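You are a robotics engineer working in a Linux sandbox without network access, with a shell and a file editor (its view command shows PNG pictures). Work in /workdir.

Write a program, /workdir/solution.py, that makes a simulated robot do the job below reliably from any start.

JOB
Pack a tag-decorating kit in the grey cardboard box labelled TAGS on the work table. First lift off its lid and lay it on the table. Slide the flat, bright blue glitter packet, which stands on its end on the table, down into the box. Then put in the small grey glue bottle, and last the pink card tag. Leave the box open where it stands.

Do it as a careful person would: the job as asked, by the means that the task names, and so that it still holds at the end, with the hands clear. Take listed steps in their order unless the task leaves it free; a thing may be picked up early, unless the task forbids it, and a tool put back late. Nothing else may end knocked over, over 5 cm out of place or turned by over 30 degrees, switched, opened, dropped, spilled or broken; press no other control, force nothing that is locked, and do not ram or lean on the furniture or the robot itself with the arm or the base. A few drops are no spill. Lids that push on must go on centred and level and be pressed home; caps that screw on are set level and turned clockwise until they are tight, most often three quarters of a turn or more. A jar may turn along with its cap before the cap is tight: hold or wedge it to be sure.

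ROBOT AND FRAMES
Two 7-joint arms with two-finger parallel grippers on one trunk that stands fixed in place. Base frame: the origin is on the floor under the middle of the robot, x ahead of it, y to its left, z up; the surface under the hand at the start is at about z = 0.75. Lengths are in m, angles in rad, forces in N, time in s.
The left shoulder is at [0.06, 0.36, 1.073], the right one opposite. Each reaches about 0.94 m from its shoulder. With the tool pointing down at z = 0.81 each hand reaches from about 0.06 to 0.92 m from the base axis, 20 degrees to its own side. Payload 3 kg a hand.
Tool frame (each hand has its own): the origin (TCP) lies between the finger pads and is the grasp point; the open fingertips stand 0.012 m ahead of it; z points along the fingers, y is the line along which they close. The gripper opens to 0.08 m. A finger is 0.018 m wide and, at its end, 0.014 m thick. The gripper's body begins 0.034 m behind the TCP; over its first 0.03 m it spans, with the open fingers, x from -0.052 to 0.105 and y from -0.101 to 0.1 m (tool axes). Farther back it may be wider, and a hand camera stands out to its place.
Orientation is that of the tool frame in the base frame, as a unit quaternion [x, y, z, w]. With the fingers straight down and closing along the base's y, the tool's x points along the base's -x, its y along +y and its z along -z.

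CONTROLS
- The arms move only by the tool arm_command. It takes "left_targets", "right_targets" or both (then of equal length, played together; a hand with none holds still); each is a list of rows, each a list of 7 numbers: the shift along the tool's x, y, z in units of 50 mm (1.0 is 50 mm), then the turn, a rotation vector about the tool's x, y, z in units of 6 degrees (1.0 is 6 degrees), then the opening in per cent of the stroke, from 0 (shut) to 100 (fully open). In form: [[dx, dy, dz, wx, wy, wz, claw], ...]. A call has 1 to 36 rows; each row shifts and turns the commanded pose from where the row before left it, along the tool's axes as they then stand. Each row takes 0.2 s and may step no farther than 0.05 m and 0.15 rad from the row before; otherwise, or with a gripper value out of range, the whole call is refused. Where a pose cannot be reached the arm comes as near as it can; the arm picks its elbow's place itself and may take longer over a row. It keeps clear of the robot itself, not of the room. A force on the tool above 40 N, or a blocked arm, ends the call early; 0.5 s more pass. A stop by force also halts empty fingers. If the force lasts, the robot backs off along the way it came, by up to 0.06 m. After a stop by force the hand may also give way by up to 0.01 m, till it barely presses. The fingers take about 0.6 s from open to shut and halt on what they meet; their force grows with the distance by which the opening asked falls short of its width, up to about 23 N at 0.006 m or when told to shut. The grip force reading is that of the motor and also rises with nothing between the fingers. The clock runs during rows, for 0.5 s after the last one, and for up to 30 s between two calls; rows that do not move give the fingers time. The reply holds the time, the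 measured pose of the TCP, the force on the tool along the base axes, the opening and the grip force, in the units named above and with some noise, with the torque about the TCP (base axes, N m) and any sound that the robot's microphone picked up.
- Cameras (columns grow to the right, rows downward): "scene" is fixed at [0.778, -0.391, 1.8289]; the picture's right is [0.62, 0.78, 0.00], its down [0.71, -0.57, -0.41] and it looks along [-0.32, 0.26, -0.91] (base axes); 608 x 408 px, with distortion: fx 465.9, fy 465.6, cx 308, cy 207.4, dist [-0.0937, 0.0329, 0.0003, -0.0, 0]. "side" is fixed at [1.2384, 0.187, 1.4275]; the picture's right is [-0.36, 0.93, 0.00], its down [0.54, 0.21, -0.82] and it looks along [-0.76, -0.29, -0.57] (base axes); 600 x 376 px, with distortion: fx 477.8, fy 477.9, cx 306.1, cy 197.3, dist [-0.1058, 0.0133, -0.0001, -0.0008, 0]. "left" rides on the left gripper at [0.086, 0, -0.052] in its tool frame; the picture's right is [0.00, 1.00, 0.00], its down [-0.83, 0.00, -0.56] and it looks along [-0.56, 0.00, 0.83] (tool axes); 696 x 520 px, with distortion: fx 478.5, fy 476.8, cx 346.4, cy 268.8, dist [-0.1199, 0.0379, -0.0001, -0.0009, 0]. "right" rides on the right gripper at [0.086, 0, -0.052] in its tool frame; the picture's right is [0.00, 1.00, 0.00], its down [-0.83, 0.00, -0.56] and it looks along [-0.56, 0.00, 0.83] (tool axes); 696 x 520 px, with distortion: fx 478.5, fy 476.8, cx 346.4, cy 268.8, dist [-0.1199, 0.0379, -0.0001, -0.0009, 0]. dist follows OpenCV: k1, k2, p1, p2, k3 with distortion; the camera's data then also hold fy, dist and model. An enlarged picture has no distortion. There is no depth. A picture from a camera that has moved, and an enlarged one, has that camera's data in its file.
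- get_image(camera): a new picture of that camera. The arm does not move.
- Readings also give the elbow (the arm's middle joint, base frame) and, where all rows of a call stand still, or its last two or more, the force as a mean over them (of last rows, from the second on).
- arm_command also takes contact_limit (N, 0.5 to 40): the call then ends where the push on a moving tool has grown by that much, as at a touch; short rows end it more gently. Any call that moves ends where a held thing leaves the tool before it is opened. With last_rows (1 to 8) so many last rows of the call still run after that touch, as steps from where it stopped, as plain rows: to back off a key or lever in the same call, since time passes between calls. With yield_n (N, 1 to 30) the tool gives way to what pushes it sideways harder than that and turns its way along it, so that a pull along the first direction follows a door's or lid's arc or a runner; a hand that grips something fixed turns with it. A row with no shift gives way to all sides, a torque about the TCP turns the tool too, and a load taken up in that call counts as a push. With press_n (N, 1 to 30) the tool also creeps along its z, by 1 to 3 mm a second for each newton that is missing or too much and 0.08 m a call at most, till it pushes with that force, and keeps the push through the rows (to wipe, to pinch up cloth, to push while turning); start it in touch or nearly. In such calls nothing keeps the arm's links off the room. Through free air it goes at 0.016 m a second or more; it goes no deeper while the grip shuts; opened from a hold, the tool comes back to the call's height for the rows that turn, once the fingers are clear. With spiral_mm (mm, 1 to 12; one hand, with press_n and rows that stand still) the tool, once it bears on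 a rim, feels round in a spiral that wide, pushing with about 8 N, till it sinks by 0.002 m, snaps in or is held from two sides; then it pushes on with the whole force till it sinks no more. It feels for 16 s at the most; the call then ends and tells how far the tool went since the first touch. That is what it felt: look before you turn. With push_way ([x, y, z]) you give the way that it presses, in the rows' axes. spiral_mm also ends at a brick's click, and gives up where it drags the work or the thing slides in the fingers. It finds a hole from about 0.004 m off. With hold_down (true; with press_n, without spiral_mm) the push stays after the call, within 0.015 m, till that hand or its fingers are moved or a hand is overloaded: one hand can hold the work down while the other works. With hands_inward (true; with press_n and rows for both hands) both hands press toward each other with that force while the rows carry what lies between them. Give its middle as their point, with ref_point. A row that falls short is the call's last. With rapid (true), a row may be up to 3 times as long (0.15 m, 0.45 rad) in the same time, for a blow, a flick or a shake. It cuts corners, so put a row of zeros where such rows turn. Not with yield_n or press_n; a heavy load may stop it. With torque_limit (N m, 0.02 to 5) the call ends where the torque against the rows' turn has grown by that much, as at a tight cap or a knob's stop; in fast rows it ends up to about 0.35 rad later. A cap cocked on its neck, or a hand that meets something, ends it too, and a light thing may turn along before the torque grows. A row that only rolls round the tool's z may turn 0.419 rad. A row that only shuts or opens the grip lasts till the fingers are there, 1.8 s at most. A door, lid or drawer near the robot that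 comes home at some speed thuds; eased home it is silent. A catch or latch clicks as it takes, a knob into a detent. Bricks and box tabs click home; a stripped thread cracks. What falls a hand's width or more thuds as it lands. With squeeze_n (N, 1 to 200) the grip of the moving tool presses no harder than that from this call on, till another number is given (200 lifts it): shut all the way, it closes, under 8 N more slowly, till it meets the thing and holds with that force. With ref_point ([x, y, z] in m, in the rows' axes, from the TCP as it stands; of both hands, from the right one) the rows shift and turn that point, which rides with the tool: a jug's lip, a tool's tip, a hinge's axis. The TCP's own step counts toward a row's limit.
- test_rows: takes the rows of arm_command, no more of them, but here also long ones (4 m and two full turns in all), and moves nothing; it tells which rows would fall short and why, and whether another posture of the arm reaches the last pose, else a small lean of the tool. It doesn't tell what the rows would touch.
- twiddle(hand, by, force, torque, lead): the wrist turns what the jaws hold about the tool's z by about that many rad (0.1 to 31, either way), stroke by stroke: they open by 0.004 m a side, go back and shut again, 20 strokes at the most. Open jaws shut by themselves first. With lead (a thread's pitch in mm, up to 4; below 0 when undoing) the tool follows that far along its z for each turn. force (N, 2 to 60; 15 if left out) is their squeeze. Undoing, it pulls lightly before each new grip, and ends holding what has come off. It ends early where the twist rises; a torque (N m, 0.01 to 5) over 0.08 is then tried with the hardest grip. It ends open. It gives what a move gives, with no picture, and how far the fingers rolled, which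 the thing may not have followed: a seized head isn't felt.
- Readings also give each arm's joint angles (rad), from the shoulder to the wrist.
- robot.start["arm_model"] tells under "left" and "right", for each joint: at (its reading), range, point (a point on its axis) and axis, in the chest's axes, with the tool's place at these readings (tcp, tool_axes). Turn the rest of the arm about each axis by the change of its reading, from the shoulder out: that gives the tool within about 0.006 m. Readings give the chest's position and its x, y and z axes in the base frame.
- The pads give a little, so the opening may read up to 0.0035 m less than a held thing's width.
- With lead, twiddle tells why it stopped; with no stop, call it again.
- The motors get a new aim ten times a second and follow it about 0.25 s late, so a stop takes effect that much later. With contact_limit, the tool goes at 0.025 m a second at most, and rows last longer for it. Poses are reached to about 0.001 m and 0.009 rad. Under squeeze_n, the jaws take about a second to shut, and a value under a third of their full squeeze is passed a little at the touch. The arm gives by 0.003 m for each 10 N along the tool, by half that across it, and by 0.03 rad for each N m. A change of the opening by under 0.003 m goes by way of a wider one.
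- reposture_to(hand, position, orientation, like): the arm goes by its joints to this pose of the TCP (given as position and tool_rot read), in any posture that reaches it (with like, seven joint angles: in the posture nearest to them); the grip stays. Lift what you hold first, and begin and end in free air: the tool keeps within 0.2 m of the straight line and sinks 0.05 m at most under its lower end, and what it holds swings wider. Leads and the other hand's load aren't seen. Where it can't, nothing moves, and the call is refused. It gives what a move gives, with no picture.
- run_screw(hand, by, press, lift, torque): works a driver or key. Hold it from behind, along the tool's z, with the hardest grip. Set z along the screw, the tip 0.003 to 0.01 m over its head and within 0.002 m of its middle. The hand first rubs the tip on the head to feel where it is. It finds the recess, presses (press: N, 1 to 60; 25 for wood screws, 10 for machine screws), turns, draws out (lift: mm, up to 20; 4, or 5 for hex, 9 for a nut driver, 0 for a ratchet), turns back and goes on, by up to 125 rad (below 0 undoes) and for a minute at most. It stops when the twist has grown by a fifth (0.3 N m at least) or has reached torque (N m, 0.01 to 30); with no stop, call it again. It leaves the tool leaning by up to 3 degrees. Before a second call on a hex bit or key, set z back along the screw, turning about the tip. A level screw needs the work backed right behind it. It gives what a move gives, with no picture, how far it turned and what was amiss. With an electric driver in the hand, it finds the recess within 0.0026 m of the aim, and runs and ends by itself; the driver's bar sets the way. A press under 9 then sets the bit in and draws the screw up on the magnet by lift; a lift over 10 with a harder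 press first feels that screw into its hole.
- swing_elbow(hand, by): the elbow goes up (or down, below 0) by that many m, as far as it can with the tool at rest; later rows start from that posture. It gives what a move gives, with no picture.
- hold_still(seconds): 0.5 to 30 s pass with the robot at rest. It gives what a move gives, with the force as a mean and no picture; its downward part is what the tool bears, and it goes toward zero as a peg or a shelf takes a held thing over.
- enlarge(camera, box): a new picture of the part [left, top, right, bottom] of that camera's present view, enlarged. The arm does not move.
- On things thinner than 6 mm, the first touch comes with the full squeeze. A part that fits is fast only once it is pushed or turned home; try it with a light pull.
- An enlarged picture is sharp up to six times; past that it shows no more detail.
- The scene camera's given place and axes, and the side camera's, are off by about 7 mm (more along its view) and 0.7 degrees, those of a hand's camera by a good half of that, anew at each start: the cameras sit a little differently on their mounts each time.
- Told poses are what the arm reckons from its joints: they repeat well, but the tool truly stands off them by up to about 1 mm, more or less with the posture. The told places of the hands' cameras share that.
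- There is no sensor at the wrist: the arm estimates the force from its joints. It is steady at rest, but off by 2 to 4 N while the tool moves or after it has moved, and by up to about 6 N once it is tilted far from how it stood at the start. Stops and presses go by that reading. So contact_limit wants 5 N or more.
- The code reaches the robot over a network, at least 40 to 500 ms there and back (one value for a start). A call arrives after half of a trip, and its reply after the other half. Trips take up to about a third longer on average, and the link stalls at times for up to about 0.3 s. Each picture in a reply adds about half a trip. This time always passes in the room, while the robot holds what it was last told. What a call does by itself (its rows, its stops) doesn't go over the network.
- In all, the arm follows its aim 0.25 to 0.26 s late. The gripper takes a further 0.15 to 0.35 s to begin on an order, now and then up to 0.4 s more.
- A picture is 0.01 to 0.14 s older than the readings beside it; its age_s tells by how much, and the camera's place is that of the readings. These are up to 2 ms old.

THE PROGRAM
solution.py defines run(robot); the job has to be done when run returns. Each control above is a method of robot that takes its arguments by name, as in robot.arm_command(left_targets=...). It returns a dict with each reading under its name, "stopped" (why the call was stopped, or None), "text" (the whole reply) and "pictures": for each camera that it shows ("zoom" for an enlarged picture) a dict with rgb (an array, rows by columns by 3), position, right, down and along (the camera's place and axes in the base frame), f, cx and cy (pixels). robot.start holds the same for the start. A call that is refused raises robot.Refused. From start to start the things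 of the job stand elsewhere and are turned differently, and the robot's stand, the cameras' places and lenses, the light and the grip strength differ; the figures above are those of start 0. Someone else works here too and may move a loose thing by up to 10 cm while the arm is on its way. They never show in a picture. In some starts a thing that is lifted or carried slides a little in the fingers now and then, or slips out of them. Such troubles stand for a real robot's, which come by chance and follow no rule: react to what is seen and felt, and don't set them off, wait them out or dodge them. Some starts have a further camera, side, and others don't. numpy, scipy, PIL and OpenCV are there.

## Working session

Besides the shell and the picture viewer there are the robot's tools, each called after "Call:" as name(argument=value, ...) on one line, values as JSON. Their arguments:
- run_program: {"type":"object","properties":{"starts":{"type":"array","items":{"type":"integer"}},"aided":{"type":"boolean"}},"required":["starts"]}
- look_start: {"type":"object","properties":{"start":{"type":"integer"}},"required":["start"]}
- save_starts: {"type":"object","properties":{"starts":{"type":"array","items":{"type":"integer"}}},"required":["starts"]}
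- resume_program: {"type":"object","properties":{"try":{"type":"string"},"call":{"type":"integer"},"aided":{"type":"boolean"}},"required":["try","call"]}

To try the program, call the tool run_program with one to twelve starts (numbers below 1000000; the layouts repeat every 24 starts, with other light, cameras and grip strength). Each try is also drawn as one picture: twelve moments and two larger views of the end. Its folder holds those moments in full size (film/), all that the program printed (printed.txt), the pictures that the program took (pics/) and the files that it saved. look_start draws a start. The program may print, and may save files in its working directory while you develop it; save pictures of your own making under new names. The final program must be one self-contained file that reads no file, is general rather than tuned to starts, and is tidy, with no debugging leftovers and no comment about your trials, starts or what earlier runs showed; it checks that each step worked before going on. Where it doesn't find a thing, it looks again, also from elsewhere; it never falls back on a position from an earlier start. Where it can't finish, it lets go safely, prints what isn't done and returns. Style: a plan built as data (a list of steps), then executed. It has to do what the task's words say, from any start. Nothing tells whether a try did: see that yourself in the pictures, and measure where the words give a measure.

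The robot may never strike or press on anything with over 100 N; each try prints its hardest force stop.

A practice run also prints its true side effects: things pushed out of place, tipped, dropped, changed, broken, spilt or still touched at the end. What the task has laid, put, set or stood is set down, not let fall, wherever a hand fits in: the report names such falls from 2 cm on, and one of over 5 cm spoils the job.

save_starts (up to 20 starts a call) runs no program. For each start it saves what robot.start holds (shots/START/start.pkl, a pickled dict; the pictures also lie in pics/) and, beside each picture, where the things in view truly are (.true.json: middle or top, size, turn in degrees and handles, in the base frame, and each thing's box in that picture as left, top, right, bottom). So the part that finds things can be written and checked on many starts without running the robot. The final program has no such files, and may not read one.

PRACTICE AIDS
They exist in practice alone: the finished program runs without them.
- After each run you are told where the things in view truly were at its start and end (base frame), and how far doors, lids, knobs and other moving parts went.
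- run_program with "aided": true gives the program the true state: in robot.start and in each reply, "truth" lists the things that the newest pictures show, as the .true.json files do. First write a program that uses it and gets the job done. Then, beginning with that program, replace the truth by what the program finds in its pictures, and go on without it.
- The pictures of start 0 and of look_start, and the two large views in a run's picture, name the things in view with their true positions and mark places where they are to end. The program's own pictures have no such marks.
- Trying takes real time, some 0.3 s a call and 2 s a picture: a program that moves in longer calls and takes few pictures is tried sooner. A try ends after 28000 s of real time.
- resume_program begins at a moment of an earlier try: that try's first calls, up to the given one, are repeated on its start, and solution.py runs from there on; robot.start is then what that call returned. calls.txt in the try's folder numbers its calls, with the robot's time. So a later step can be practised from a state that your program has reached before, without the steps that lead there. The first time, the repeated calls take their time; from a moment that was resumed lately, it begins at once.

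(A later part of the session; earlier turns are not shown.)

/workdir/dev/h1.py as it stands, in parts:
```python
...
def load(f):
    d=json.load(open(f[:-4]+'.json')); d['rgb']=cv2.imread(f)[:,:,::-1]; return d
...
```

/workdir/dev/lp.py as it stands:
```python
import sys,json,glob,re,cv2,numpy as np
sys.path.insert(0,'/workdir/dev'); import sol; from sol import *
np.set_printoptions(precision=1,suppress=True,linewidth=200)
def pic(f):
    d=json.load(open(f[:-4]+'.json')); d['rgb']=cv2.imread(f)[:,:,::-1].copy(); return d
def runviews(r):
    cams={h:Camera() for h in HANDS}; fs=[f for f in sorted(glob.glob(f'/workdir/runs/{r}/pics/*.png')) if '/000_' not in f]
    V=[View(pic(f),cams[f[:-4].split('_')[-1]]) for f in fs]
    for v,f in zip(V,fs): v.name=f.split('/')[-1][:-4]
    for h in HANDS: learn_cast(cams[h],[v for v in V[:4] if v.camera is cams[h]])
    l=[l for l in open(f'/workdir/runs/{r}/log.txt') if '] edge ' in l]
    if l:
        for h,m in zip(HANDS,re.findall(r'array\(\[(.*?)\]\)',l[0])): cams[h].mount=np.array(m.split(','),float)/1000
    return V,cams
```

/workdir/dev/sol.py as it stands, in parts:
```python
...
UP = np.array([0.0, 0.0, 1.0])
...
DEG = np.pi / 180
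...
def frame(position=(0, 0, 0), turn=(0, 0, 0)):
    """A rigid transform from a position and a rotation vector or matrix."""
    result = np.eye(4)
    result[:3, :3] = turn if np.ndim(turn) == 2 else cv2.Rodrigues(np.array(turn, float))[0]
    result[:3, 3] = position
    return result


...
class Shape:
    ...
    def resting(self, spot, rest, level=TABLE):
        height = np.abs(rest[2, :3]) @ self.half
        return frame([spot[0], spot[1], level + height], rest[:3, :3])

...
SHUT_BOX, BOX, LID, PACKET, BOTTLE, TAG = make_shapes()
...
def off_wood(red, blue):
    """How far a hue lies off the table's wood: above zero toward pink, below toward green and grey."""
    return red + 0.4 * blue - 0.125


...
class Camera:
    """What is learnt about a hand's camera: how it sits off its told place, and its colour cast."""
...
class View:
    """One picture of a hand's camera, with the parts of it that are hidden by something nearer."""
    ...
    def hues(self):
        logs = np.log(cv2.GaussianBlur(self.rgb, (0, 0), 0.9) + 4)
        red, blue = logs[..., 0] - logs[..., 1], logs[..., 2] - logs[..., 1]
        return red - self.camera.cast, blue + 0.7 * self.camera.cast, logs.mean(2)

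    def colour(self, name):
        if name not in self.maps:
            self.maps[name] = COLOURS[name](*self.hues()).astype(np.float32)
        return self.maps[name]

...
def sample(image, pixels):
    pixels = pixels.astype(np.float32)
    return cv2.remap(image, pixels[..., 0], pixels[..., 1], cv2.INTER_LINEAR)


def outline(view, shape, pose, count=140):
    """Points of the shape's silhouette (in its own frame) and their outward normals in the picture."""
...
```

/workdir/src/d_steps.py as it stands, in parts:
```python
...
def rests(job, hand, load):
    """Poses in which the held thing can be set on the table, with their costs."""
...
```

```bash
cd /workdir && grep -E "follow|next_stroke [lr]|press_n|TROUBLE" runs/043_start160/log.txt | sed 's/; the commanded.*//' | cut -c1-175 | tail -32; tail -8 runs/043_start160/log.txt | cut -c1-170; ls runs/043_start160/*.jpg
```

```text
[ 881.5 c10] follow card tag True m1.00 s1.00 [525.  339.4 772.4] x92.3 up0.0 moved 2.1 TRUE [526. 340. 772.] -88.0 tilt 0
[ 891.6 c13] follow card tag True m1.00 s0.63 [524.7 338.5 772.4] x92.3 up0.0 moved 1.0 TRUE [526. 340. 772.] -88.0 tilt 0
[ 899.2 c16]   l [509.6 337.9 784.4] [-87.6  -0.3  -0.5] err [-0.9 -0.  -0.4] 0.6 F [-3.2  1.   9.7] op 0.0801 q[ 0.2 -0.1  0.2] {'widen': 0.072, 'press_n': 10}  
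[ 906.2 c20] follow lid True m0.86 s1.00 [508.5 360.7 761. ] x60.3 up1.0 moved 2.2 TRUE [509. 361. 761.] 61.0 tilt 0
[ 906.2 c20] follow card tag True m0.85 s1.00 [568.4 342.7 767.4] x92.8 up-0.3 ASKEW 19 moved 19.3 TRUE [570. 343. 767.] -87.0 tilt 19
[ 912.3 c22] < next_stroke left op 0.016 shift [ 57. -57.   0.] turn 0 cpu 0.4
[ 922.8 c25] follow card tag True m0.85 s0.92 [569.5 342.1 766.8] x93.0 up-0.3 ASKEW 19 moved 1.4 TRUE [570. 343. 767.] -87.0 tilt 19
[ 932.6 c28]   l [648.2 287.2 762.7] [ 6.3  0.5 -0.1] err [  1.   -0.7 -16.2] 0.4 F [-3.6  3.2 11.9] op 0.016 q[ 0.2 -0.1  0.1] {'widen': 0.0, 'press_n': 10}  
[ 938.0 c32] follow lid True m1.00 s1.00 [508.  360.8 761. ] x60.3 up1.0 moved 0.5 TRUE [509. 361. 761.] 60.0 tilt 0
[ 938.0 c32] follow card tag True m1.00 s0.68 [602.2 306.5 750.4] x101.0 up-0.0 moved 37.9 TRUE [603. 307. 750.] -79.0 tilt 0
[ 938.0 c32] < next_stroke left op 0.016 shift [ 20. -35.   0.] turn 0 cpu 0.5
[ 948.2 c35] follow card tag True m1.00 s0.73 [602.6 306.2 750.4] x100.9 up-0.0 moved 0.5 TRUE [603. 307. 750.] -79.0 tilt 0
[ 955.0 c38]   l [623.7 272.  762.9] [10.9 -0.  -0.1] err [ 1.1  0.5 -0.2] 0.1 F [-3.3  5.5 10.2] op 0.0157 q[ 0.2 -0.   0.1] {'widen': 0.0, 'press_n': 10}  
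[ 957.0 c40] follow card tag True m1.00 s1.00 [621.1 277.9 750.4] x101.2 up-0.0 moved 6.5 TRUE [622. 279. 750.] -79.0 tilt 0
[ 957.0 c40] < next_stroke left op 0.016 shift [ -31. -116.    0.] turn 0 cpu 0.5
[ 966.3 c43] follow card tag True m1.00 s0.80 [621.4 277.6 750.4] x101.0 up-0.0 moved 0.5 TRUE [622. 279. 750.] -79.0 tilt 0
[ 976.5 c46]   l [604.9 164.  763. ] [10.8 -0.2 -0.1] err [ 2.8  0.  -0.1] 0.3 F [2.  5.7 9.5] op 0.016 q[ 0.4 -0.   0. ] {'widen': 0.0, 'press_n': 10}  
[ 978.6 c48] follow card tag True m1.00 s1.00 [591.7 176.3 750.4] x101.6 up-0.0 moved 14.6 TRUE [592. 177. 750.] -78.0 tilt 0
[ 978.6 c48] < next_stroke left op 0.068 shift [-104.  -60.    0.] turn -12 cpu 0.3
[ 990.8 c51] follow card tag True m1.00 s0.91 [591.  175.6 750.4] x101.5 up-0.0 moved 1.0 TRUE [592. 177. 750.] -78.0 tilt 0
[1001.1 c54]   l [488.7 116.4 762.9] [-90.3  -0.2  -0.1] err [ 1.6  0.8 -0.3] 0.3 F [ 3.9  4.9 11.1] op 0.0672 q[ 0.4  0.1 -0.1] {'widen': 0.0, 'press_n': 10}  
[1003.1 c56] follow card tag True m1.00 s1.00 [493.3 117.2 750.4] x90.2 up-0.0 moved 4.6 TRUE [495. 118. 750.] -90.0 tilt 0
[1003.1 c56] < next_stroke left op 0.016 shift [-64. -17.   0.] turn 0 cpu 0.4
[1014.7 c59] follow card tag True m1.00 s0.79 [494.1 116.9 750.4] x90.3 up-0.0 moved 0.9 TRUE [495. 118. 750.] -90.0 tilt 0
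[1022.7 c62]   l [443.6  98.9 762.8] [ 0.2 -0.2 -0.1] err [ 1.7 -0.9 -0.2] 0.3 F [4.1 3.2 9.9] op 0.0162 q[ 0.5  0.1 -0.2] {'widen': 0.0, 'press_n': 10}  
[1024.7 c64] follow card tag True m1.00 s1.00 [434.5  99.4 750.4] x90.1 up-0.0 moved 2.9 TRUE [435. 100. 750.] -90.0 tilt 0
[1024.7 c64] < next_stroke left op 0.016 shift [-5.  1.  0.] turn 0 cpu 0.4
[1034.0 c67] follow card tag True m1.00 s0.80 [434.9  99.1 750.4] x90.0 up-0.0 moved 0.5 TRUE [435. 100. 750.] -90.0 tilt 0
[1039.2 c70]   l [443.5  99.5 762.9] [-0.2 -0.2  0.2] err [ 2.1 -0.2 -0.1] 0.4 F [1.2 2.  9.4] op 0.0165 q[ 0.5  0.1 -0.2] {'widen': 0.0, 'press_n': 10}  
[1041.4 c72] follow card tag True m1.00 s1.00 [431.   99.9 750.4] x90.1 up-0.0 moved 0.7 TRUE [432. 101. 750.] -90.0 tilt 0
[1055.2 c77] follow card tag False m0.60 s0.88 [431.   99.9 750.4] x90.1 up-0.0 moved 0.0 TRUE [432. 101. 750.] -90.0 tilt 0
[1058.2 c78] TROUBLE the tag is no longer where it was
[1046.5 c74] < bring_to_jut ('right', array([1., 0., 0.])) cpu 10.9
[1046.5 c74] > take_tag
[1052.2 c75]   r [ 481.1   99.6 1027.4] [90.3 -0.1 -0.2] err [ 0.1 -0.4 -2.6] 0.3 F [ 0.9  1.4 -0.4] op 0.0795 q[ 0.6  0.3 -0.1]   
[1055.2 c76]   r [386.9  99.5 813.8] [89.9  0.1 55.8] err [-0.2 -0.3  0.1] 0.3 F [-1.  -1.8  1.5] op 0.0795 q[ 1.   0.1 -1.7]   
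[1055.2 c77] follow card tag False m0.60 s0.88 [431.   99.9 750.4] x90.1 up-0.0 moved 0.0 TRUE [432. 101. 750.] -90.0 tilt 0
[1058.2 c78]   r [ 480.8   99.6 1030.4] [90.1  0.2  0.1] err [-0.2 -0.4  0.4] 0.3 F [ 0.7  0.  -0.2] op 0.0795 q[ 0.6  0.3 -0.1]   
[1058.2 c78] ! Trouble in take_tag the tag is no longer where it was
[1058.2 c78] TROUBLE the tag is no longer where it was
runs/043_start160/dbg_077_weak_tag.jpg
```

```bash
cd /workdir && cat > dev/t_175.py <<'E'
exec(open('/workdir/dev/lp.py').read())
import pickle
d=pickle.load(open('/workdir/runs/035_start160/state_074.pkl','rb')); cam=Camera(); cam.mount,cam.cast=d['cams']['right']
f=sorted(glob.glob('/workdir/runs/043_start160/pics/*right.png'))[-1]; v=View(pic(f),cam); print(f,cam.cast)
r,b,l=v.hues(); g=v.colour('pink')
cv2.imwrite('pics/a.png',np.hstack([cv2.imread('/workdir/runs/043_start160/dbg_077_weak_tag.jpg'),np.dstack([g*255]*3)]).astype('u1'))
pose=TAG.resting((.431,.1),frame(turn=UP*90*DEG)@TAG.rests[0]); p,px,n=outline(v,TAG,pose,24)
np.set_printoptions(precision=2)
for a,m in zip(px,n):
    s=[np.array([sample(h.astype('f4'),(a+k*m)[None,None])[0,0] for h in (r,b,l,off_wood(r,b))]) for k in (-8,8)]; print(a.round(),*s)
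E
python3 dev/t_175.py
```

```text
/workdir/runs/043_start160/pics/506_right.png 0.0060173579388194615
[592. 298.] [ 0.36 -0.05  5.02  0.21] [ 0.23 -0.41  4.73 -0.06]
[579. 334.] [ 0.32 -0.05  5.19  0.17] [ 0.21 -0.38  4.83 -0.06]
[567. 367.] [ 0.31 -0.03  5.33  0.18] [ 0.21 -0.37  4.72 -0.06]
[556. 395.] [ 0.2  -0.03  5.4   0.06] [ 0.22 -0.39  4.64 -0.06]
[546. 421.] [-0.   -0.06  4.18 -0.15] [-0.04 -0.03  4.13 -0.18]
[525. 424.] [ 0.14 -0.03  5.43  0.01] [ 0.16 -0.33  4.91 -0.1 ]
[494. 398.] [ 0.14 -0.04  5.44 -0.  ] [ 0.42 -0.7   4.49  0.01]
[465. 374.] [ 0.12 -0.03  5.46 -0.02] [ 0.35 -0.53  4.77  0.02]
[440. 352.] [ 0.12 -0.03  5.46 -0.02] [ 0.31 -0.47  4.92 -0.01]
[416. 332.] [ 0.13 -0.03  5.44 -0.  ] [ 0.29 -0.46  4.94 -0.02]
[394. 314.] [ 0.13 -0.03  5.45 -0.  ] [ 0.29 -0.45  4.94 -0.02]
[374. 298.] [ 0.14 -0.03  5.44  0.  ] [ 0.29 -0.42  4.89 -0.  ]
[358. 273.] [ 0.14 -0.02  5.45  0.01] [ 0.3  -0.44  4.88  0.  ]
[347. 242.] [ 0.16 -0.03  5.44  0.02] [ 0.31 -0.39  4.85  0.03]
[347. 209.] [ 0.17 -0.03  5.42  0.04] [ 0.36 -0.62  4.7  -0.01]
[352. 177.] [ 0.18 -0.03  5.42  0.05] [ 0.35 -0.63  4.73 -0.03]
[376. 162.] [ 0.19 -0.03  5.4   0.06] [ 0.31 -0.49  4.87 -0.01]
[397. 173.] [ 0.19 -0.02  5.41  0.06] [ 0.34 -0.48  4.74  0.03]
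[420. 185.] [ 0.2  -0.03  5.41  0.06] [ 0.32 -0.59  4.74 -0.04]
[445. 198.] [ 0.29 -0.03  5.35  0.15] [ 0.34 -0.47  4.63  0.02]
[473. 212.] [ 0.33 -0.05  5.22  0.19] [ 0.33 -0.52  4.53 -0.  ]
[504. 228.] [ 0.35 -0.05  5.07  0.2 ] [ 0.37 -0.62  4.21 -0.  ]
[539. 247.] [ 0.35 -0.05  5.02  0.2 ] [ 0.4  -0.72  4.33 -0.02]
[578. 268.] [ 0.35 -0.05  5.01  0.21] [ 0.21 -0.41  4.53 -0.08]
```

View /workdir/pics/a.png

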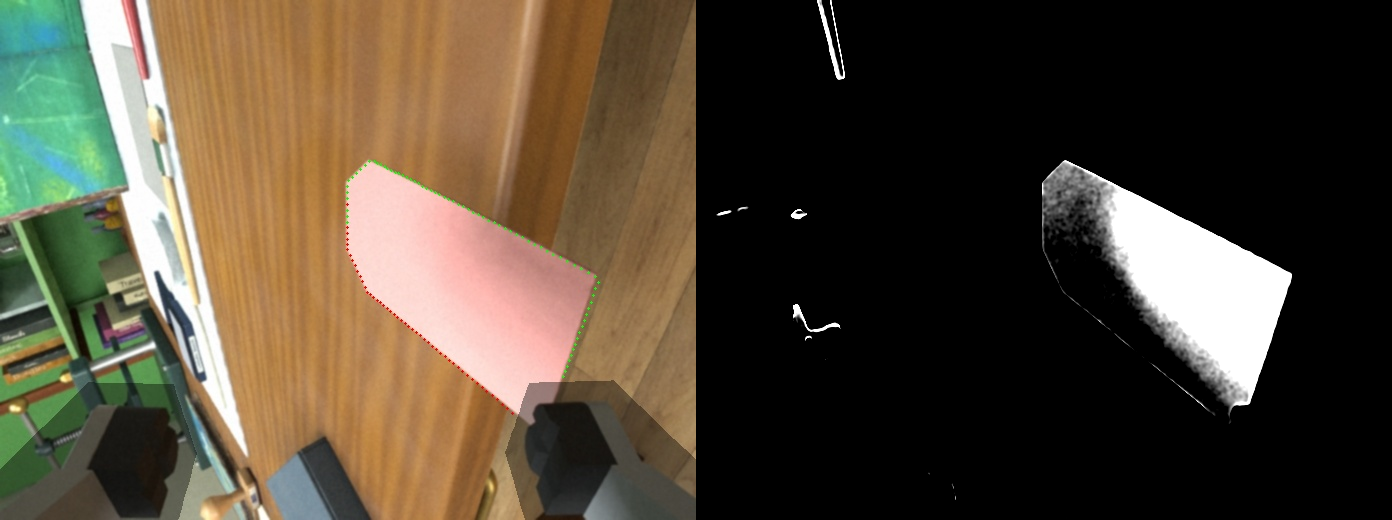

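```bash
cd /workdir && wc -l src/* && cat src/a_vision.py
```

```text
  436 src/a_vision.py
  216 src/b_arms.py
  259 src/c_scene.py
 1031 src/d_steps.py
 1942 total
"""Pack a tag-decorating kit: lid off, then glitter packet, glue bottle and card tag into the box."""
import contextlib
import copy
import functools
import itertools
from dataclasses import dataclass
from typing import Callable

import cv2
import numpy as np
from scipy.ndimage import distance_transform_edt, gaussian_filter, map_coordinates, uniform_filter1d
from scipy.optimize import least_squares
from scipy.spatial.transform import Rotation

TABLE = 0.75
UP = np.array([0.0, 0.0, 1.0])
HANDS = ("left", "right")
DEG = np.pi / 180


class Trouble(Exception):
    """Something did not go as planned; the step may be tried again."""


# ---------------------------------------------------------------- geometry

def vec(*values):
    return np.array(values, float)


def heading(angle):
    return vec(np.cos(angle), np.sin(angle), 0)


def wrap(angle, period=2 * np.pi):
    return (angle + period / 2) % period - period / 2


def ramp(value, zero, one):
    return np.clip((value - zero) / (one - zero), 0, 1)


def frame(position=(0, 0, 0), turn=(0, 0, 0)):
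    """A rigid transform from a position and a rotation vector or matrix."""
    result = np.eye(4)
    result[:3, :3] = turn if np.ndim(turn) == 2 else cv2.Rodrigues(np.array(turn, float))[0]
    result[:3, 3] = position
    return result


def inverse(pose):
    return frame(-pose[:3, :3].T @ pose[:3, 3], pose[:3, :3].T)


def apply(pose, points):
    return np.asarray(points) @ pose[:3, :3].T + pose[:3, 3]


def shifted(pose, shift):
    return frame(shift) @ pose


def place(pose):
    return pose[:3, 3].copy()


def bearing(direction):
    return np.arctan2(direction[1], direction[0])


def apart(a, b):
    return np.linalg.norm(a[:3, 3] - b[:3, 3])


def angle_between(a, b):
    return np.arccos(np.clip((np.sum(a[:3, :3] * b[:3, :3]) - 1) / 2, -1, 1))


def between(a, b, share):
    step = inverse(a) @ b
    return a @ frame(share * place(step), share * Rotation.from_matrix(step[:3, :3]).as_rotvec())


def about(point, turn):
    """The transform that turns by a rotation vector about a point."""
    return frame(point, turn) @ frame(-np.asarray(point))


def tightness(gap, least, ample):
    """A cost: none for an ample gap, one for the least gap that will do, endless below that."""
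    return np.inf if gap < least else ramp(gap, ample, least)


# ---------------------------------------------------------------- the things

def cuboid(half, middle=(0, 0, 0)):
    return np.array(list(itertools.product((-1, 1), repeat=3))) * half + middle


def shell(half, middle=(0, 0, 0), pitch=0.008):
    """Points all over the surface of a cuboid."""
    grid = np.array(list(itertools.product(*[np.linspace(-1, 1, int(2 * h / pitch) + 2) for h in half])))
    return grid[abs(grid).max(1) == 1] * half + middle


def rounded(half, radius):
    ways = np.array([w for w in itertools.product((0, 1), repeat=3) if any(w)], float)
    corner = np.array(half) - radius + radius * ways / np.linalg.norm(ways, axis=1)[:, None]
    return (cuboid(1.0)[:, None] * corner).reshape(-1, 3)


def lathe(*rings):
    angles = np.linspace(0, 2 * np.pi, 24, endpoint=False)
    return np.array([radius * heading(a) + height * UP for radius, height in rings for a in angles])


def turns(count, span, tip=(0, 0, 0)):
    return [frame(turn=UP * span * k / count) @ frame(turn=tip) for k in range(count)]


@dataclass(frozen=True, eq=False)
class Shape:
    """A thing as convex parts about its middle, with its colour and the ways it can rest."""
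    name: str
    colour: str
    half: np.ndarray
    parts: list
    rests: list
    symmetry: int = 2
    leans: bool = False

    def askew(self, pose):
        """Whether the thing leans on something instead of resting on one of its faces."""
        return self.leans and abs(pose[2, :3]).max() < np.cos(0.1 * DEG)

    def alike(self, pose, other):
        """Of the poses that look the same as this one, the one turned most like the other."""
        return min((pose @ spin for spin in turns(self.symmetry, 2 * np.pi)), key=lambda at: angle_between(at, other))

    def resting(self, spot, rest, level=TABLE):
        height = np.abs(rest[2, :3]) @ self.half
        return frame([spot[0], spot[1], level + height], rest[:3, :3])

    def corners(self, pose):
        return apply(pose, np.vstack(self.parts))

    def distance(self, pose, points):
        """How far each point is from the thing's bounding box."""
        return np.linalg.norm(np.maximum(abs(apply(inverse(pose), points)) - self.half, 0), axis=-1)


def make_shapes():
    box, lid = vec(0.0755, 0.041, 0.07), vec(0.08, 0.0455, 0.011)
    packet, bottle, tag = vec(0.0355, 0.02, 0.0555), vec(0.014, 0.014, 0.0425), vec(0.028, 0.0004, 0.05)
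    card = [[side * x, y, z] for x, z in ((0.0281, -0.0501), (0.0281, 0.0361), (0.0151, 0.0501))
            for side in (-1, 1) for y in (-tag[1], tag[1])]
    on_side, on_edge = (np.pi / 2, 0, 0), (0, np.pi / 2, 0)
    return (
        Shape("shut box", "grey", vec(*lid[:2], box[2]),
              [rounded(box, 0.002), rounded(lid, 0.002) + LID_SEAT], turns(12, np.pi)),
        Shape("box", "grey", box, [rounded(box, 0.002)], turns(12, np.pi)),
        Shape("lid", "grey", lid, [rounded(lid, 0.002)], turns(12, np.pi)),
        Shape("glitter packet", "blue", packet, [rounded(packet, 0.0038)],
              turns(12, np.pi) + turns(12, np.pi, on_side) + turns(12, np.pi, on_edge), leans=True),
        Shape("glue bottle", "olive", bottle,
              [lathe((0.012, -0.0425), (0.014, -0.039), (0.014, 0.0075), (0.007, 0.022)),
               lathe((0.008, 0.0255), (0.008, 0.0425))],
              turns(1, 0) + turns(1, 0, (np.pi, 0, 0)) + turns(24, 2 * np.pi, on_side), symmetry=360),
        Shape("card tag", "pink", tag, [np.array(card)], turns(24, 2 * np.pi, on_side), leans=True),
    )


LID_SEAT = vec(0, 0, 0.062)
SHUT_BOX, BOX, LID, PACKET, BOTTLE, TAG = make_shapes()
THINGS = (SHUT_BOX, TAG, PACKET, BOTTLE)
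BOX_FLOOR, BOX_RIM, BOX_WALL = TABLE + 0.004, TABLE + 2 * BOX.half[2], 0.003
ANY_TURN = [turn @ frame(turn=UP * spin * DEG) for spin in (5, 50, 95, 140)
            for tip in range(10, 180, 20) for turn in turns(18, 2 * np.pi, (tip * DEG, 0, 0))]


# ---------------------------------------------------------------- pictures

def off_wood(red, blue):
    """How far a hue lies off the table's wood: above zero toward pink, below toward green and grey."""
    return red + 0.4 * blue - 0.125


COLOURS = {
    "wood": lambda red, blue, light: ramp(abs(off_wood(red, blue)), 0.13, 0.09) * ramp(blue, -0.03, -0.08),
    "paper": lambda red, blue, light: ramp(abs(red), 0.2, 0.14) * ramp(abs(blue), 0.2, 0.14) * ramp(light, 4.4, 4.6),
    "blue": lambda red, blue, light: ramp(blue - red, 0.4, 0.55) * ramp(blue, 0.1, 0.16) * ramp(light, 2.9, 3.3),
    "grey": lambda red, blue, light: ramp(blue - red, 0.55, 0.42) * np.maximum(
        ramp(blue - red - 0.2 * ramp(light, 4.0, 5.0), -0.08, 0.02) * ramp(blue, -0.1, -0.03),
        ramp(light, 4.1, 3.8) * ramp(red, 0.14, 0.06)),  # in the shade it takes on the table's tint
    "dull": lambda red, blue, light: ramp(off_wood(red, blue), -0.07, -0.11) * ramp(abs(light - 4.35), 0.7, 0.5),
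    "olive": lambda red, blue, light: (ramp(off_wood(red, blue), -0.07, -0.13) * ramp(blue, -0.02, -0.07)
                                       * ramp(red, -0.26, -0.18)),
    "pale": lambda red, blue, light: ramp(blue - red, 0.2, 0.12) * ramp(light, 3.6, 4.0),
    "pink": lambda red, blue, light: (ramp(off_wood(red, blue), 0.02, 0.08) * ramp(abs(blue), 0.21, 0.15)
                                      * ramp(red, 0.54, 0.46)),
}
FADED = {"blue": "grey", "grey": "dull"}  # what a face turns to at a grazing view, where it mirrors the table


class Camera:
    """What is learnt about a hand's camera: how it sits off its told place, and its colour cast."""

    def __init__(self):
        self.mount = np.zeros(6)
        self.cast = 0.0


class View:
    """One picture of a hand's camera, with the parts of it that are hidden by something nearer."""

    def __init__(self, picture, camera):
        self.camera = camera
        axes = np.column_stack([picture[key] for key in ("right", "down", "along")])
        self.told = frame(picture["position"], Rotation.from_matrix(axes).as_matrix())
        self.focus = vec(picture["f"], picture.get("fy", picture["f"]))
        self.middle = vec(picture["cx"], picture["cy"])
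        self.lens = np.array(picture.get("dist", np.zeros(5)), float)
        self.rgb = cv2.GaussianBlur(np.asarray(picture["rgb"], np.float32), (0, 0), 0.8)
        self.open = np.ones(self.rgb.shape[:2], np.float32)
        self.maps = {}

    @property
    def eye(self):
        return self.told @ frame(self.camera.mount[:3], self.camera.mount[3:])

    def rays(self, points):
        local = apply(inverse(self.eye), points)
        return np.clip(local[..., :2] / np.maximum(local[..., 2:], 0.005), -8, 8)

    def project(self, points):
        ray = self.rays(points)
        k1, k2, p1, p2, k3 = self.lens
        square = (ray ** 2).sum(-1, keepdims=True)
        skew = 2 * ray * (ray @ vec(p2, p1))[..., None] + square * vec(p2, p1)
        bent = ray * (1 + square * (k1 + square * (k2 + square * k3))) + skew
        return np.clip(self.middle + self.focus * bent, -9000, 9000)

    def ground(self, pixel, height):
        """The point at this height that a pixel looks at."""
        bent = (np.array(pixel, float) - self.middle) / self.focus
        ray = cv2.undistortPoints(bent.reshape(1, 1, 2), np.eye(3), self.lens).ravel()
        way = self.eye[:3, :3] @ vec(*ray, 1)
        return place(self.eye) + way * (height - self.eye[2, 3]) / min(way[2], -0.05)

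    def doubt(self, shape, pose):
        """By how many pixels the thing's outline may be off, given how well the camera's place is known."""
        error = 0.0005 if self.camera.mount.any() else 0.001
        return max(1, error * self.focus[0] / max(shape.distance(pose, place(self.eye)), 0.06))

    def hues(self):
        logs = np.log(cv2.GaussianBlur(self.rgb, (0, 0), 0.9) + 4)
        red, blue = logs[..., 0] - logs[..., 1], logs[..., 2] - logs[..., 1]
        return red - self.camera.cast, blue + 0.7 * self.camera.cast, logs.mean(2)

    def colour(self, name):
        if name not in self.maps:
            self.maps[name] = COLOURS[name](*self.hues()).astype(np.float32)
        return self.maps[name]

    def cover(self, points):
        """The mask of a convex body."""
        ring = points[cv2.convexHull(self.rays(points).astype(np.float32), returnPoints=False).ravel()]
        line = np.linspace(ring, np.roll(ring, -1, 0), 8, axis=1).reshape(-1, 3)
        return cv2.fillPoly(np.zeros_like(self.open), [self.project(line).round().astype(np.int32)], 1) > 0

    def without(self, bodies):
        """The same view with these convex bodies masked out."""
        view = copy.copy(self)
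        view.open = self.open.copy()
        for body in bodies:
            view.open[self.cover(body)] = 0
        return view


def sample(image, pixels):
    pixels = pixels.astype(np.float32)
    return cv2.remap(image, pixels[..., 0], pixels[..., 1], cv2.INTER_LINEAR)


def outline(view, shape, pose, count=140):
    """Points of the shape's silhouette (in its own frame) and their outward normals in the picture."""
    rings = []
    for part in shape.parts:
        rays = view.rays(apply(pose, part)).astype(np.float32)
        order = cv2.convexHull(rays, returnPoints=False).ravel()
        order = np.append(order, order[0])
        along = np.append(0, np.cumsum(np.linalg.norm(np.diff(rays[order], axis=0), axis=1)))
        rings.append((part[order], rays[order], along))
    step = sum(along[-1] for _, _, along in rings) / count + 1e-9
    points, ahead = [], []
    for index, (corners, _, along) in enumerate(rings):
        at = np.arange(step / 2, along[-1], step)
        here, there = (np.column_stack([np.interp(s, along, c) for c in corners.T]) for s in (at, at + step / 20))
        keep = np.ones(len(at), bool)
        for _, rays, _ in rings[:index] + rings[index + 1:]:
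            side, to = np.diff(rays, axis=0), view.rays(apply(pose, here))[:, None] - rays[:-1]
            keep &= (side[:, 0] * to[..., 1] - side[:, 1] * to[..., 0] < 0).any(1)
        points.append(here[keep])
        ahead.append(there[keep])
    points, ahead = np.vstack(points), np.vstack(ahead)
    pixels = view.project(apply(pose, points))
    tangent = view.project(apply(pose, ahead)) - pixels
    normals = tangent[:, ::-1] * (1, -1) / (np.linalg.norm(tangent, axis=1)[:, None] + 1e-9)
    return points, pixels, normals


def edges(view, shape, pose, reach):
    """For each silhouette point, the edge nearby with the shape's colour on its inner side only."""
    points, pixels, normals = outline(view, shape, pose)
    if not len(points):
        return points, pixels, normals, np.zeros(0, bool), np.zeros(0, bool)
    steps = np.arange(-round(reach) - 5, round(reach) + 5.1, 0.5)
    line = pixels[:, None] + steps[:, None] * normals[:, None]
    rgb = sample(view.rgb, line)
    slope = np.roll(rgb, -1, 1) - np.roll(rgb, 1, 1)
    slope = np.linalg.norm(slope - 0.6 * slope.mean(2, keepdims=True), axis=2)
    own = sample(view.colour(shape.colour), line)
    if shape.colour in FADED:
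        own = np.minimum(own + 0.5 * sample(view.colour(FADED[shape.colour]), line), 1)
    own = uniform_filter1d(own, 5, axis=1)
    free = uniform_filter1d(sample(view.open, line), 15, axis=1) > 0.99
    gate = (np.roll(own, 6, 1) - np.roll(own, -6, 1)) * free * (abs(steps) <= reach)
    before, after = np.roll(slope, 1, 1), np.roll(slope, -1, 1)
    score = np.sqrt(slope) * gate * (slope >= before) * (slope > after) / (1 + (steps / reach) ** 2)
    best = (np.arange(len(points)), score.argmax(1))
    fine = 0.25 * (after - before)[best] / np.maximum((2 * slope - before - after)[best], 1e-6)
    found = (score[best] > 0) & (gate[best] > 0.25)
    marks = pixels + normals * (steps[best[1]] + np.clip(fine, -0.25, 0.25))[:, None]
    return points, marks, normals, found, free[:, len(steps) // 2]


ON_TABLE = vec(0.05, 0.05, 1e-5, 1e-5, 1e-5, 0.5)
ASKEW = vec(0.03, 0.03, 0.03, 0.4, 0.4, 0.4)
MOUNT_ERROR = vec(0.004, 0.004, 0.006, 0.007, 0.007, 0.007)


@dataclass(eq=False)
class Sighting:
    pose: np.ndarray
    match: float
    seen: float

    @property
    def good(self):
        return self.match > 0.62 and self.seen > 0.2

    @property
    def merit(self):
        return self.match * min(self.seen + 0.2, 1)


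def fit(views, shape, pose, play=None, pivot=None, camera=None, reaches=(12, 8, 5, 3, 3)):
    """Lay the shape's silhouette on the edges in the views.

    play is how far the pose may shift and turn in the pivot's frame. With a camera, its mount is fitted too.
    """
    if play is None:
        play = ASKEW if shape.askew(pose) else ON_TABLE
    pivot = frame(place(pose)) if pivot is None else pivot
    local = inverse(pivot) @ pose
    scale = play if camera is None else np.append(play, MOUNT_ERROR)
    state = np.zeros(6) if camera is None else np.append(np.zeros(6), camera.mount / MOUNT_ERROR)

    def settle(state):
        change = state * scale
        if camera is not None:
            camera.mount = change[6:]
        return pivot @ frame(change[:3], change[3:6]) @ local

    def misses(state, marks):
        pose = settle(state)
        return [((view.project(apply(pose, points)) - pixels) * normals).sum(1) / doubt
                for view, doubt, (points, pixels, normals, _, _) in zip(views, doubts, marks)]

    def cost(state, marks, soft):
        gaps = np.concatenate([gap[mark[3]] for gap, mark in zip(misses(state, marks), marks)])
        return np.append(0.5 * gaps / (1 + (gaps / soft) ** 2) ** 0.35, state)

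    for reach in reaches:
        doubts = [view.doubt(shape, settle(state)) for view in views]
        marks = [edges(view, shape, settle(state), reach * doubt) for view, doubt in zip(views, doubts)]
        state = least_squares(cost, state, args=(marks, reach / 3), x_scale="jac", max_nfev=8).x
    hit = np.concatenate([mark[3] & (abs(gap) < 2) for gap, mark in zip(misses(state, marks), marks)])
    free = np.concatenate([mark[4] for mark in marks])
    match = (hit & free).sum() / max(free.sum(), 1) - 0.15 * (play is ASKEW)  # so free a pose has to fit better
    return Sighting(settle(state), match, free.sum() / max(len(free), 1))


def slide(view, shape, pose, field):
    """Move a resting pose to where its outline best encloses the colour; gives a score and that pose."""
    _, pixels, normals = outline(view, shape, pose, 60)
    if len(pixels) < 10:
        return -1, pose
    middle = view.project(place(pose))
    size = np.median(np.linalg.norm(pixels - middle, axis=1))
    shifts = np.stack(np.meshgrid(*[np.linspace(-0.6, 0.6, 17) * size] * 2), -1).reshape(-1, 1, 2)
    margin = normals * max(3, 0.08 * size)
    inner, outer, core = (sample(field, shifts + p).mean(1) for p in
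                          (pixels - margin, pixels + margin, (pixels + middle) / 2))
    score = inner - outer + 0.5 * core
    return score.max(), frame(view.ground(middle + shifts[score.argmax(), 0], pose[2, 3]), pose[:3, :3])


def search(view, shape, level, rests=None, where=lambda spot: True):
    """Sightings of the shape with its lowest point at this level."""
    colour = view.colour(shape.colour)
    field = cv2.GaussianBlur((colour - 0.5) * view.open, (0, 0), 1.5)
    mask = cv2.morphologyEx(np.uint8(field > 0.05), cv2.MORPH_OPEN, np.ones((5, 5), np.uint8))
    _, _, stats, middles = cv2.connectedComponentsWithStats(mask)
    face = 4 * np.prod(np.sort(shape.half)[1:])
    guesses = []
    for area, pixel in zip(stats[1:, cv2.CC_STAT_AREA], middles[1:]):
        spot = view.ground(pixel, level + shape.half[2])
        share = area * (np.linalg.norm(spot - place(view.eye)) / view.focus[0]) ** 2 / face
        if 0.12 < share < 6 and where(spot):
            for rest in rests or shape.rests:
                pose = shape.resting(spot, rest, level)
                guesses.append(slide(view, shape, frame(view.ground(pixel, pose[2, 3]), pose[:3, :3]), field))
    guesses = sorted(guesses, key=lambda guess: -guess[0])[:6]
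    return [fit([view], shape, slide(view, shape, pose, field)[1]) for score, pose in guesses if score > 0.25]


def learn_cast(camera, views):
    """Set the camera's colour cast so that the table's wood has its usual hue."""
    for _ in range(2):
        red, blue, _ = (np.concatenate([h[::4, ::4].ravel() for h in hue]) for hue in zip(*(v.hues() for v in views)))
        brown = (blue < -0.2) & (blue > -0.55) & (abs(off_wood(red, blue)) < 0.2)
        if brown.any():
            camera.cast += float(np.median(off_wood(red, blue)[brown])) / 0.72
    for view in views:
        view.maps.clear()
```

```bash
cd /workdir && cat src/b_arms.py
```

```text
# ---------------------------------------------------------------- the hands

SIDE = {"left": 1, "right": -1}
OTHER = {"left": "right", "right": "left"}
SHOULDER = {hand: vec(0.06, 0.36 * side, 1.073) for hand, side in SIDE.items()}
WRIST, FINGERTIP = vec(0, 0, -0.207), 0.012
CAMERA_AT, CAMERA_WAY = vec(0.086, 0, -0.052), vec(-0.56, 0, 0.83)
STROKE = 0.08
TRAVEL = TABLE + 0.28  # a held thing passes over the box at this height of the tool
GUARDED = TABLE + 0.17  # below this height a hand comes down ready to stop at a touch

PALM = np.vstack([shell((0.032, 0.101, 0.033), (0, 0, -0.067)), shell((0.01, 0.02, 0.02), (-0.042, 0, -0.054))])
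HAND_BODY = np.vstack([PALM, shell((0.02, 0.02, 0.02), CAMERA_AT),
                       shell((0.05, 0.05, 0.03), (0, 0, -0.13), pitch=0.02), lathe((0.09, -0.17), (0.1, -0.22))])


def fingers(opening, margin=0.0):
    """Points on each of the two fingers, in the tool frame."""
    finger = np.array([(x, opening / 2 + y, z)
                       for z in np.linspace(FINGERTIP + margin, -0.036, 7)
                       for x in np.linspace(-1, 1, 3) * (0.0105 + margin)
                       for y in np.linspace(-margin, np.interp(z, (-0.02, FINGERTIP), (0.027, 0.015)) + margin, 3)])
    return [finger * (1, side, 1) for side in (-1, 1)]


@functools.lru_cache(maxsize=None)
def hand_points(opening):
    return np.vstack([HAND_BODY, *fingers(opening)])


def tool(position, yaw, pitch=0.0, roll=0.0):
    """A tool pose; with all angles zero the fingers point down and the camera is on the robot's side."""
    return frame(position, Rotation.from_euler("ZYX", [yaw, np.pi + pitch, roll]).as_matrix())


def easy_yaw(hand, pose):
    """The yaw at which the last joint of the wrist is in the middle of its range."""
    return bearing(apply(pose, WRIST) - SHOULDER[hand]) - SIDE[hand] * 45 * DEG


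def stance(hand, pose):
    """The pose as position, yaw, pitch and roll, with the yaw that the wrist would take."""
    easy = easy_yaw(hand, pose)
    return vec(*place(pose), easy + wrap(bearing(-pose[:3, 0]) - easy),
               np.arcsin(np.clip(pose[2, 0], -1, 1)), np.arctan2(-pose[2, 1], -pose[2, 2]))


def spare_reach(hand, pose):
    arm = SHOULDER[hand] - apply(pose, WRIST)
    along = arm @ pose[:3, 2]
    return 0.719 - np.hypot(along, np.linalg.norm(arm - along * pose[:3, 2]) - 0.088)


def strain(hand, pose):
    """A cost that grows as the arm is stretched, is folded up or nears the end of its wrist's range."""
    arm = apply(pose, WRIST) - SHOULDER[hand]
    unfolded = np.linalg.norm(arm) - 0.15 * max(pose[:3, 2] @ heading(bearing(arm)), 0)
    twist = abs(stance(hand, pose)[3] - easy_yaw(hand, pose))
    return (tightness(spare_reach(hand, pose), 0.014, 0.07) + tightness(unfolded, 0.24, 0.32)
            + tightness(164 * DEG - twist, 18 * DEG, 90 * DEG))


def overhead(hand, pose):
    """The pose raised to the height of travel, and drawn in if that is out of reach."""
    pose = shifted(pose, UP * max(TRAVEL - pose[2, 3], 0))
    inward = heading(bearing(SHOULDER[hand] - place(pose)))
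    for _ in range(30):
        if spare_reach(hand, pose) < 0.01:
            pose = shifted(pose, 0.005 * inward)
    return pose


def parked(hand):
    return tool((0.5, 0.6 * SIDE[hand], TABLE + 0.42), 0)


class Arms:
    """Drives both arms by poses in the base frame."""

    def __init__(self, robot):
        self.robot = robot
        self.reading = robot.start
        self.aim = {hand: self.pose(hand) for hand in HANDS}
        self.claw = {hand: STROKE for hand in HANDS}
        self.load = {hand: None for hand in HANDS}
        self.stuck = set()

    def pose(self, hand):
        return frame(self.reading[hand + "_position"], Rotation.from_quat(self.reading[hand + "_tool_rot"]).as_matrix())

    def opening(self, hand):
        return self.reading[hand + "_opening"]

    def force(self, hand):
        return np.array(self.reading[hand + "_ft_force"])

    def rows(self, paths, step, turn, widen=0.0):
        """Rows that lead each hand through its list of poses, all in time with each other, while the jaws widen."""
        stances = {hand: np.array([stance(hand, pose) for pose in [self.aim[hand], *path]])
                   for hand, path in paths.items()}
        needs = [np.maximum(np.linalg.norm(legs[:, :3], axis=1) / step, abs(legs[:, 3:]).sum(1) / turn)
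                 for legs in (np.diff(line, axis=0) for line in stances.values())]
        counts = np.maximum(np.ceil(np.max(needs, axis=0)), 1).astype(int)
        rows = {}
        for hand, line in stances.items():
            poses = [self.aim[hand]] + [tool(s[:3], *s[3:]) for a, b, count in zip(line, line[1:], counts)
                                        for s in np.linspace(a, b, count + 1)[1:]]
            moves = [inverse(a) @ b for a, b in zip(poses, poses[1:])]
            claws = np.clip((self.claw[hand] + np.linspace(0, widen, len(moves))) / STROKE, 0, 1)
            rows[hand] = [vec(*place(move) / 0.05, *Rotation.from_matrix(move[:3, :3]).as_rotvec() / (6 * DEG),
                              100 * claw).tolist() for move, claw in zip(moves, claws)]
        return rows

    def can_follow(self, paths):
        rows = self.rows(paths, 0.2, 0.6)
        text = self.robot.test_rows(**{hand + "_targets": rows[hand][:36] for hand in rows})["text"]
        return "fall short" not in text

    def send(self, paths, step=0.04, turn=0.14, braced=False, widen=0.0, **options):
        """Run the paths; gives the reason if the robot stopped early. Braced hands stay short of their aim."""
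        rows = self.rows({hand: [*path, path[-1]] for hand, path in paths.items()}, step, turn, widen)
        for first in range(0, len(next(iter(rows.values()))), 36):
            targets = {hand + "_targets": rows[hand][first:first + 36] for hand in rows}
            self.reading = self.robot.arm_command(**targets, **options)
            if self.reading["stopped"]:
                break
        for hand, path in paths.items():
            self.aim[hand] = self.reckon_aim(hand, path[-1], braced)
            self.claw[hand] += widen
            if "left the tool" in (self.reading["stopped"] or ""):
                self.load[hand] = None
        return self.reading["stopped"]

    def reckon_aim(self, hand, goal, braced):
        """The pose that the arm is now commanded to, from which the next rows start."""
        pose = self.pose(hand)
        if self.reading["stopped"] or apart(pose, goal) > 0.012:
            return pose
        if braced:
            return goal
        aim = between(goal, pose, 0.25)
        return frame(place(pose), aim[:3, :3]) if apart(pose, goal) > 0.002 else aim

    def move(self, paths, **options):
        """Run the paths through free air."""
        stopped = self.send(paths, **options)
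        if stopped:
            raise Trouble(stopped)
        for hand, path in paths.items():
            if apart(self.pose(hand), path[-1]) > 0.012:
                self.stuck.add(hand)
                raise Trouble(f"the {hand} hand fell short of its goal")

    def shift(self, hand, by, **options):
        self.move({hand: [shifted(self.aim[hand], by)]}, **options)

    def feel(self, hand, by, limit=6):
        """Go straight on until something is touched, creeping at the last; gives how much of the way was left."""
        length = np.linalg.norm(by)
        end = place(self.pose(hand)) + by
        path = [shifted(self.aim[hand], by * (1 - short / length)) for short in np.linspace(min(0.009, length), 0, 7)]
        self.send({hand: path}, step=0.02, braced=True, contact_limit=limit)
        return (end - place(self.pose(hand))) @ by / length

    def ease(self, hand):
        """Take the push off what the hand has come down on."""
        self.move({hand: [shifted(self.aim[hand], UP * (self.pose(hand)[2, 3] + 0.001 - self.aim[hand][2, 3]))]})

    def trim(self, hand, goal, within=0.0007):
        """Bring the measured pose onto a goal that is close by."""
        for _ in range(3):
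            if apart(self.pose(hand), goal) > within or angle_between(self.pose(hand), goal) > 10 * within:
                self.move({hand: [goal @ inverse(self.pose(hand)) @ self.aim[hand]]}, step=0.01, turn=0.06)

    def grip(self, hand, opening, **options):
        self.claw[hand] = opening
        self.send({hand: [self.aim[hand]]}, **options)

    def route(self, hand, goal):
        start = self.aim[hand]
        if apart(start, goal) < 0.015 and angle_between(start, goal) < 10 * DEG:
            return [goal]
        return [overhead(hand, start), overhead(hand, goal), goal]

    def park(self, *hands):
        for hand in hands:
            if apart(self.aim[hand], parked(hand)) > 0.02:
                self.move({hand: self.route(hand, parked(hand))})
                if abs(self.reading[hand + "_joint angles"][0]) > 1.4 and not self.load[hand]:
                    self.unwind(hand)

    def unwind(self, hand):
        """Bring an arm whose joints have wound up back into its first posture, high over the table."""
        self.stuck.discard(hand)
        spot = vec(max(self.aim[hand][0, 3], 0.45), self.aim[hand][1, 3], TABLE + 0.42)
        goal = overhead(hand, tool(spot, 0))
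        with contextlib.suppress(self.robot.Refused):
            self.reading = self.robot.reposture_to(
                hand=hand, position=place(goal).tolist(), like=list(self.robot.start[hand + "_joint angles"]),
                orientation=Rotation.from_matrix(goal[:3, :3]).as_quat().tolist())
            self.aim[hand] = self.pose(hand)

    def travel(self, hand, goal, alone=True):
        """Go up, across and down to the goal, with the other hand out of the way."""
        if alone:
            self.park(OTHER[hand])
        path = self.route(hand, goal)
        pace = dict(step=0.03, turn=0.1) if self.load[hand] else {}
        depth = GUARDED - goal[2, 3]
        if depth > 0 and len(path) > 1:
            self.move({hand: path[:-1] + [shifted(goal, UP * depth)]}, **pace)
            self.move({hand: [goal]}, contact_limit=12)
        else:
            self.move({hand: path}, **pace)
```

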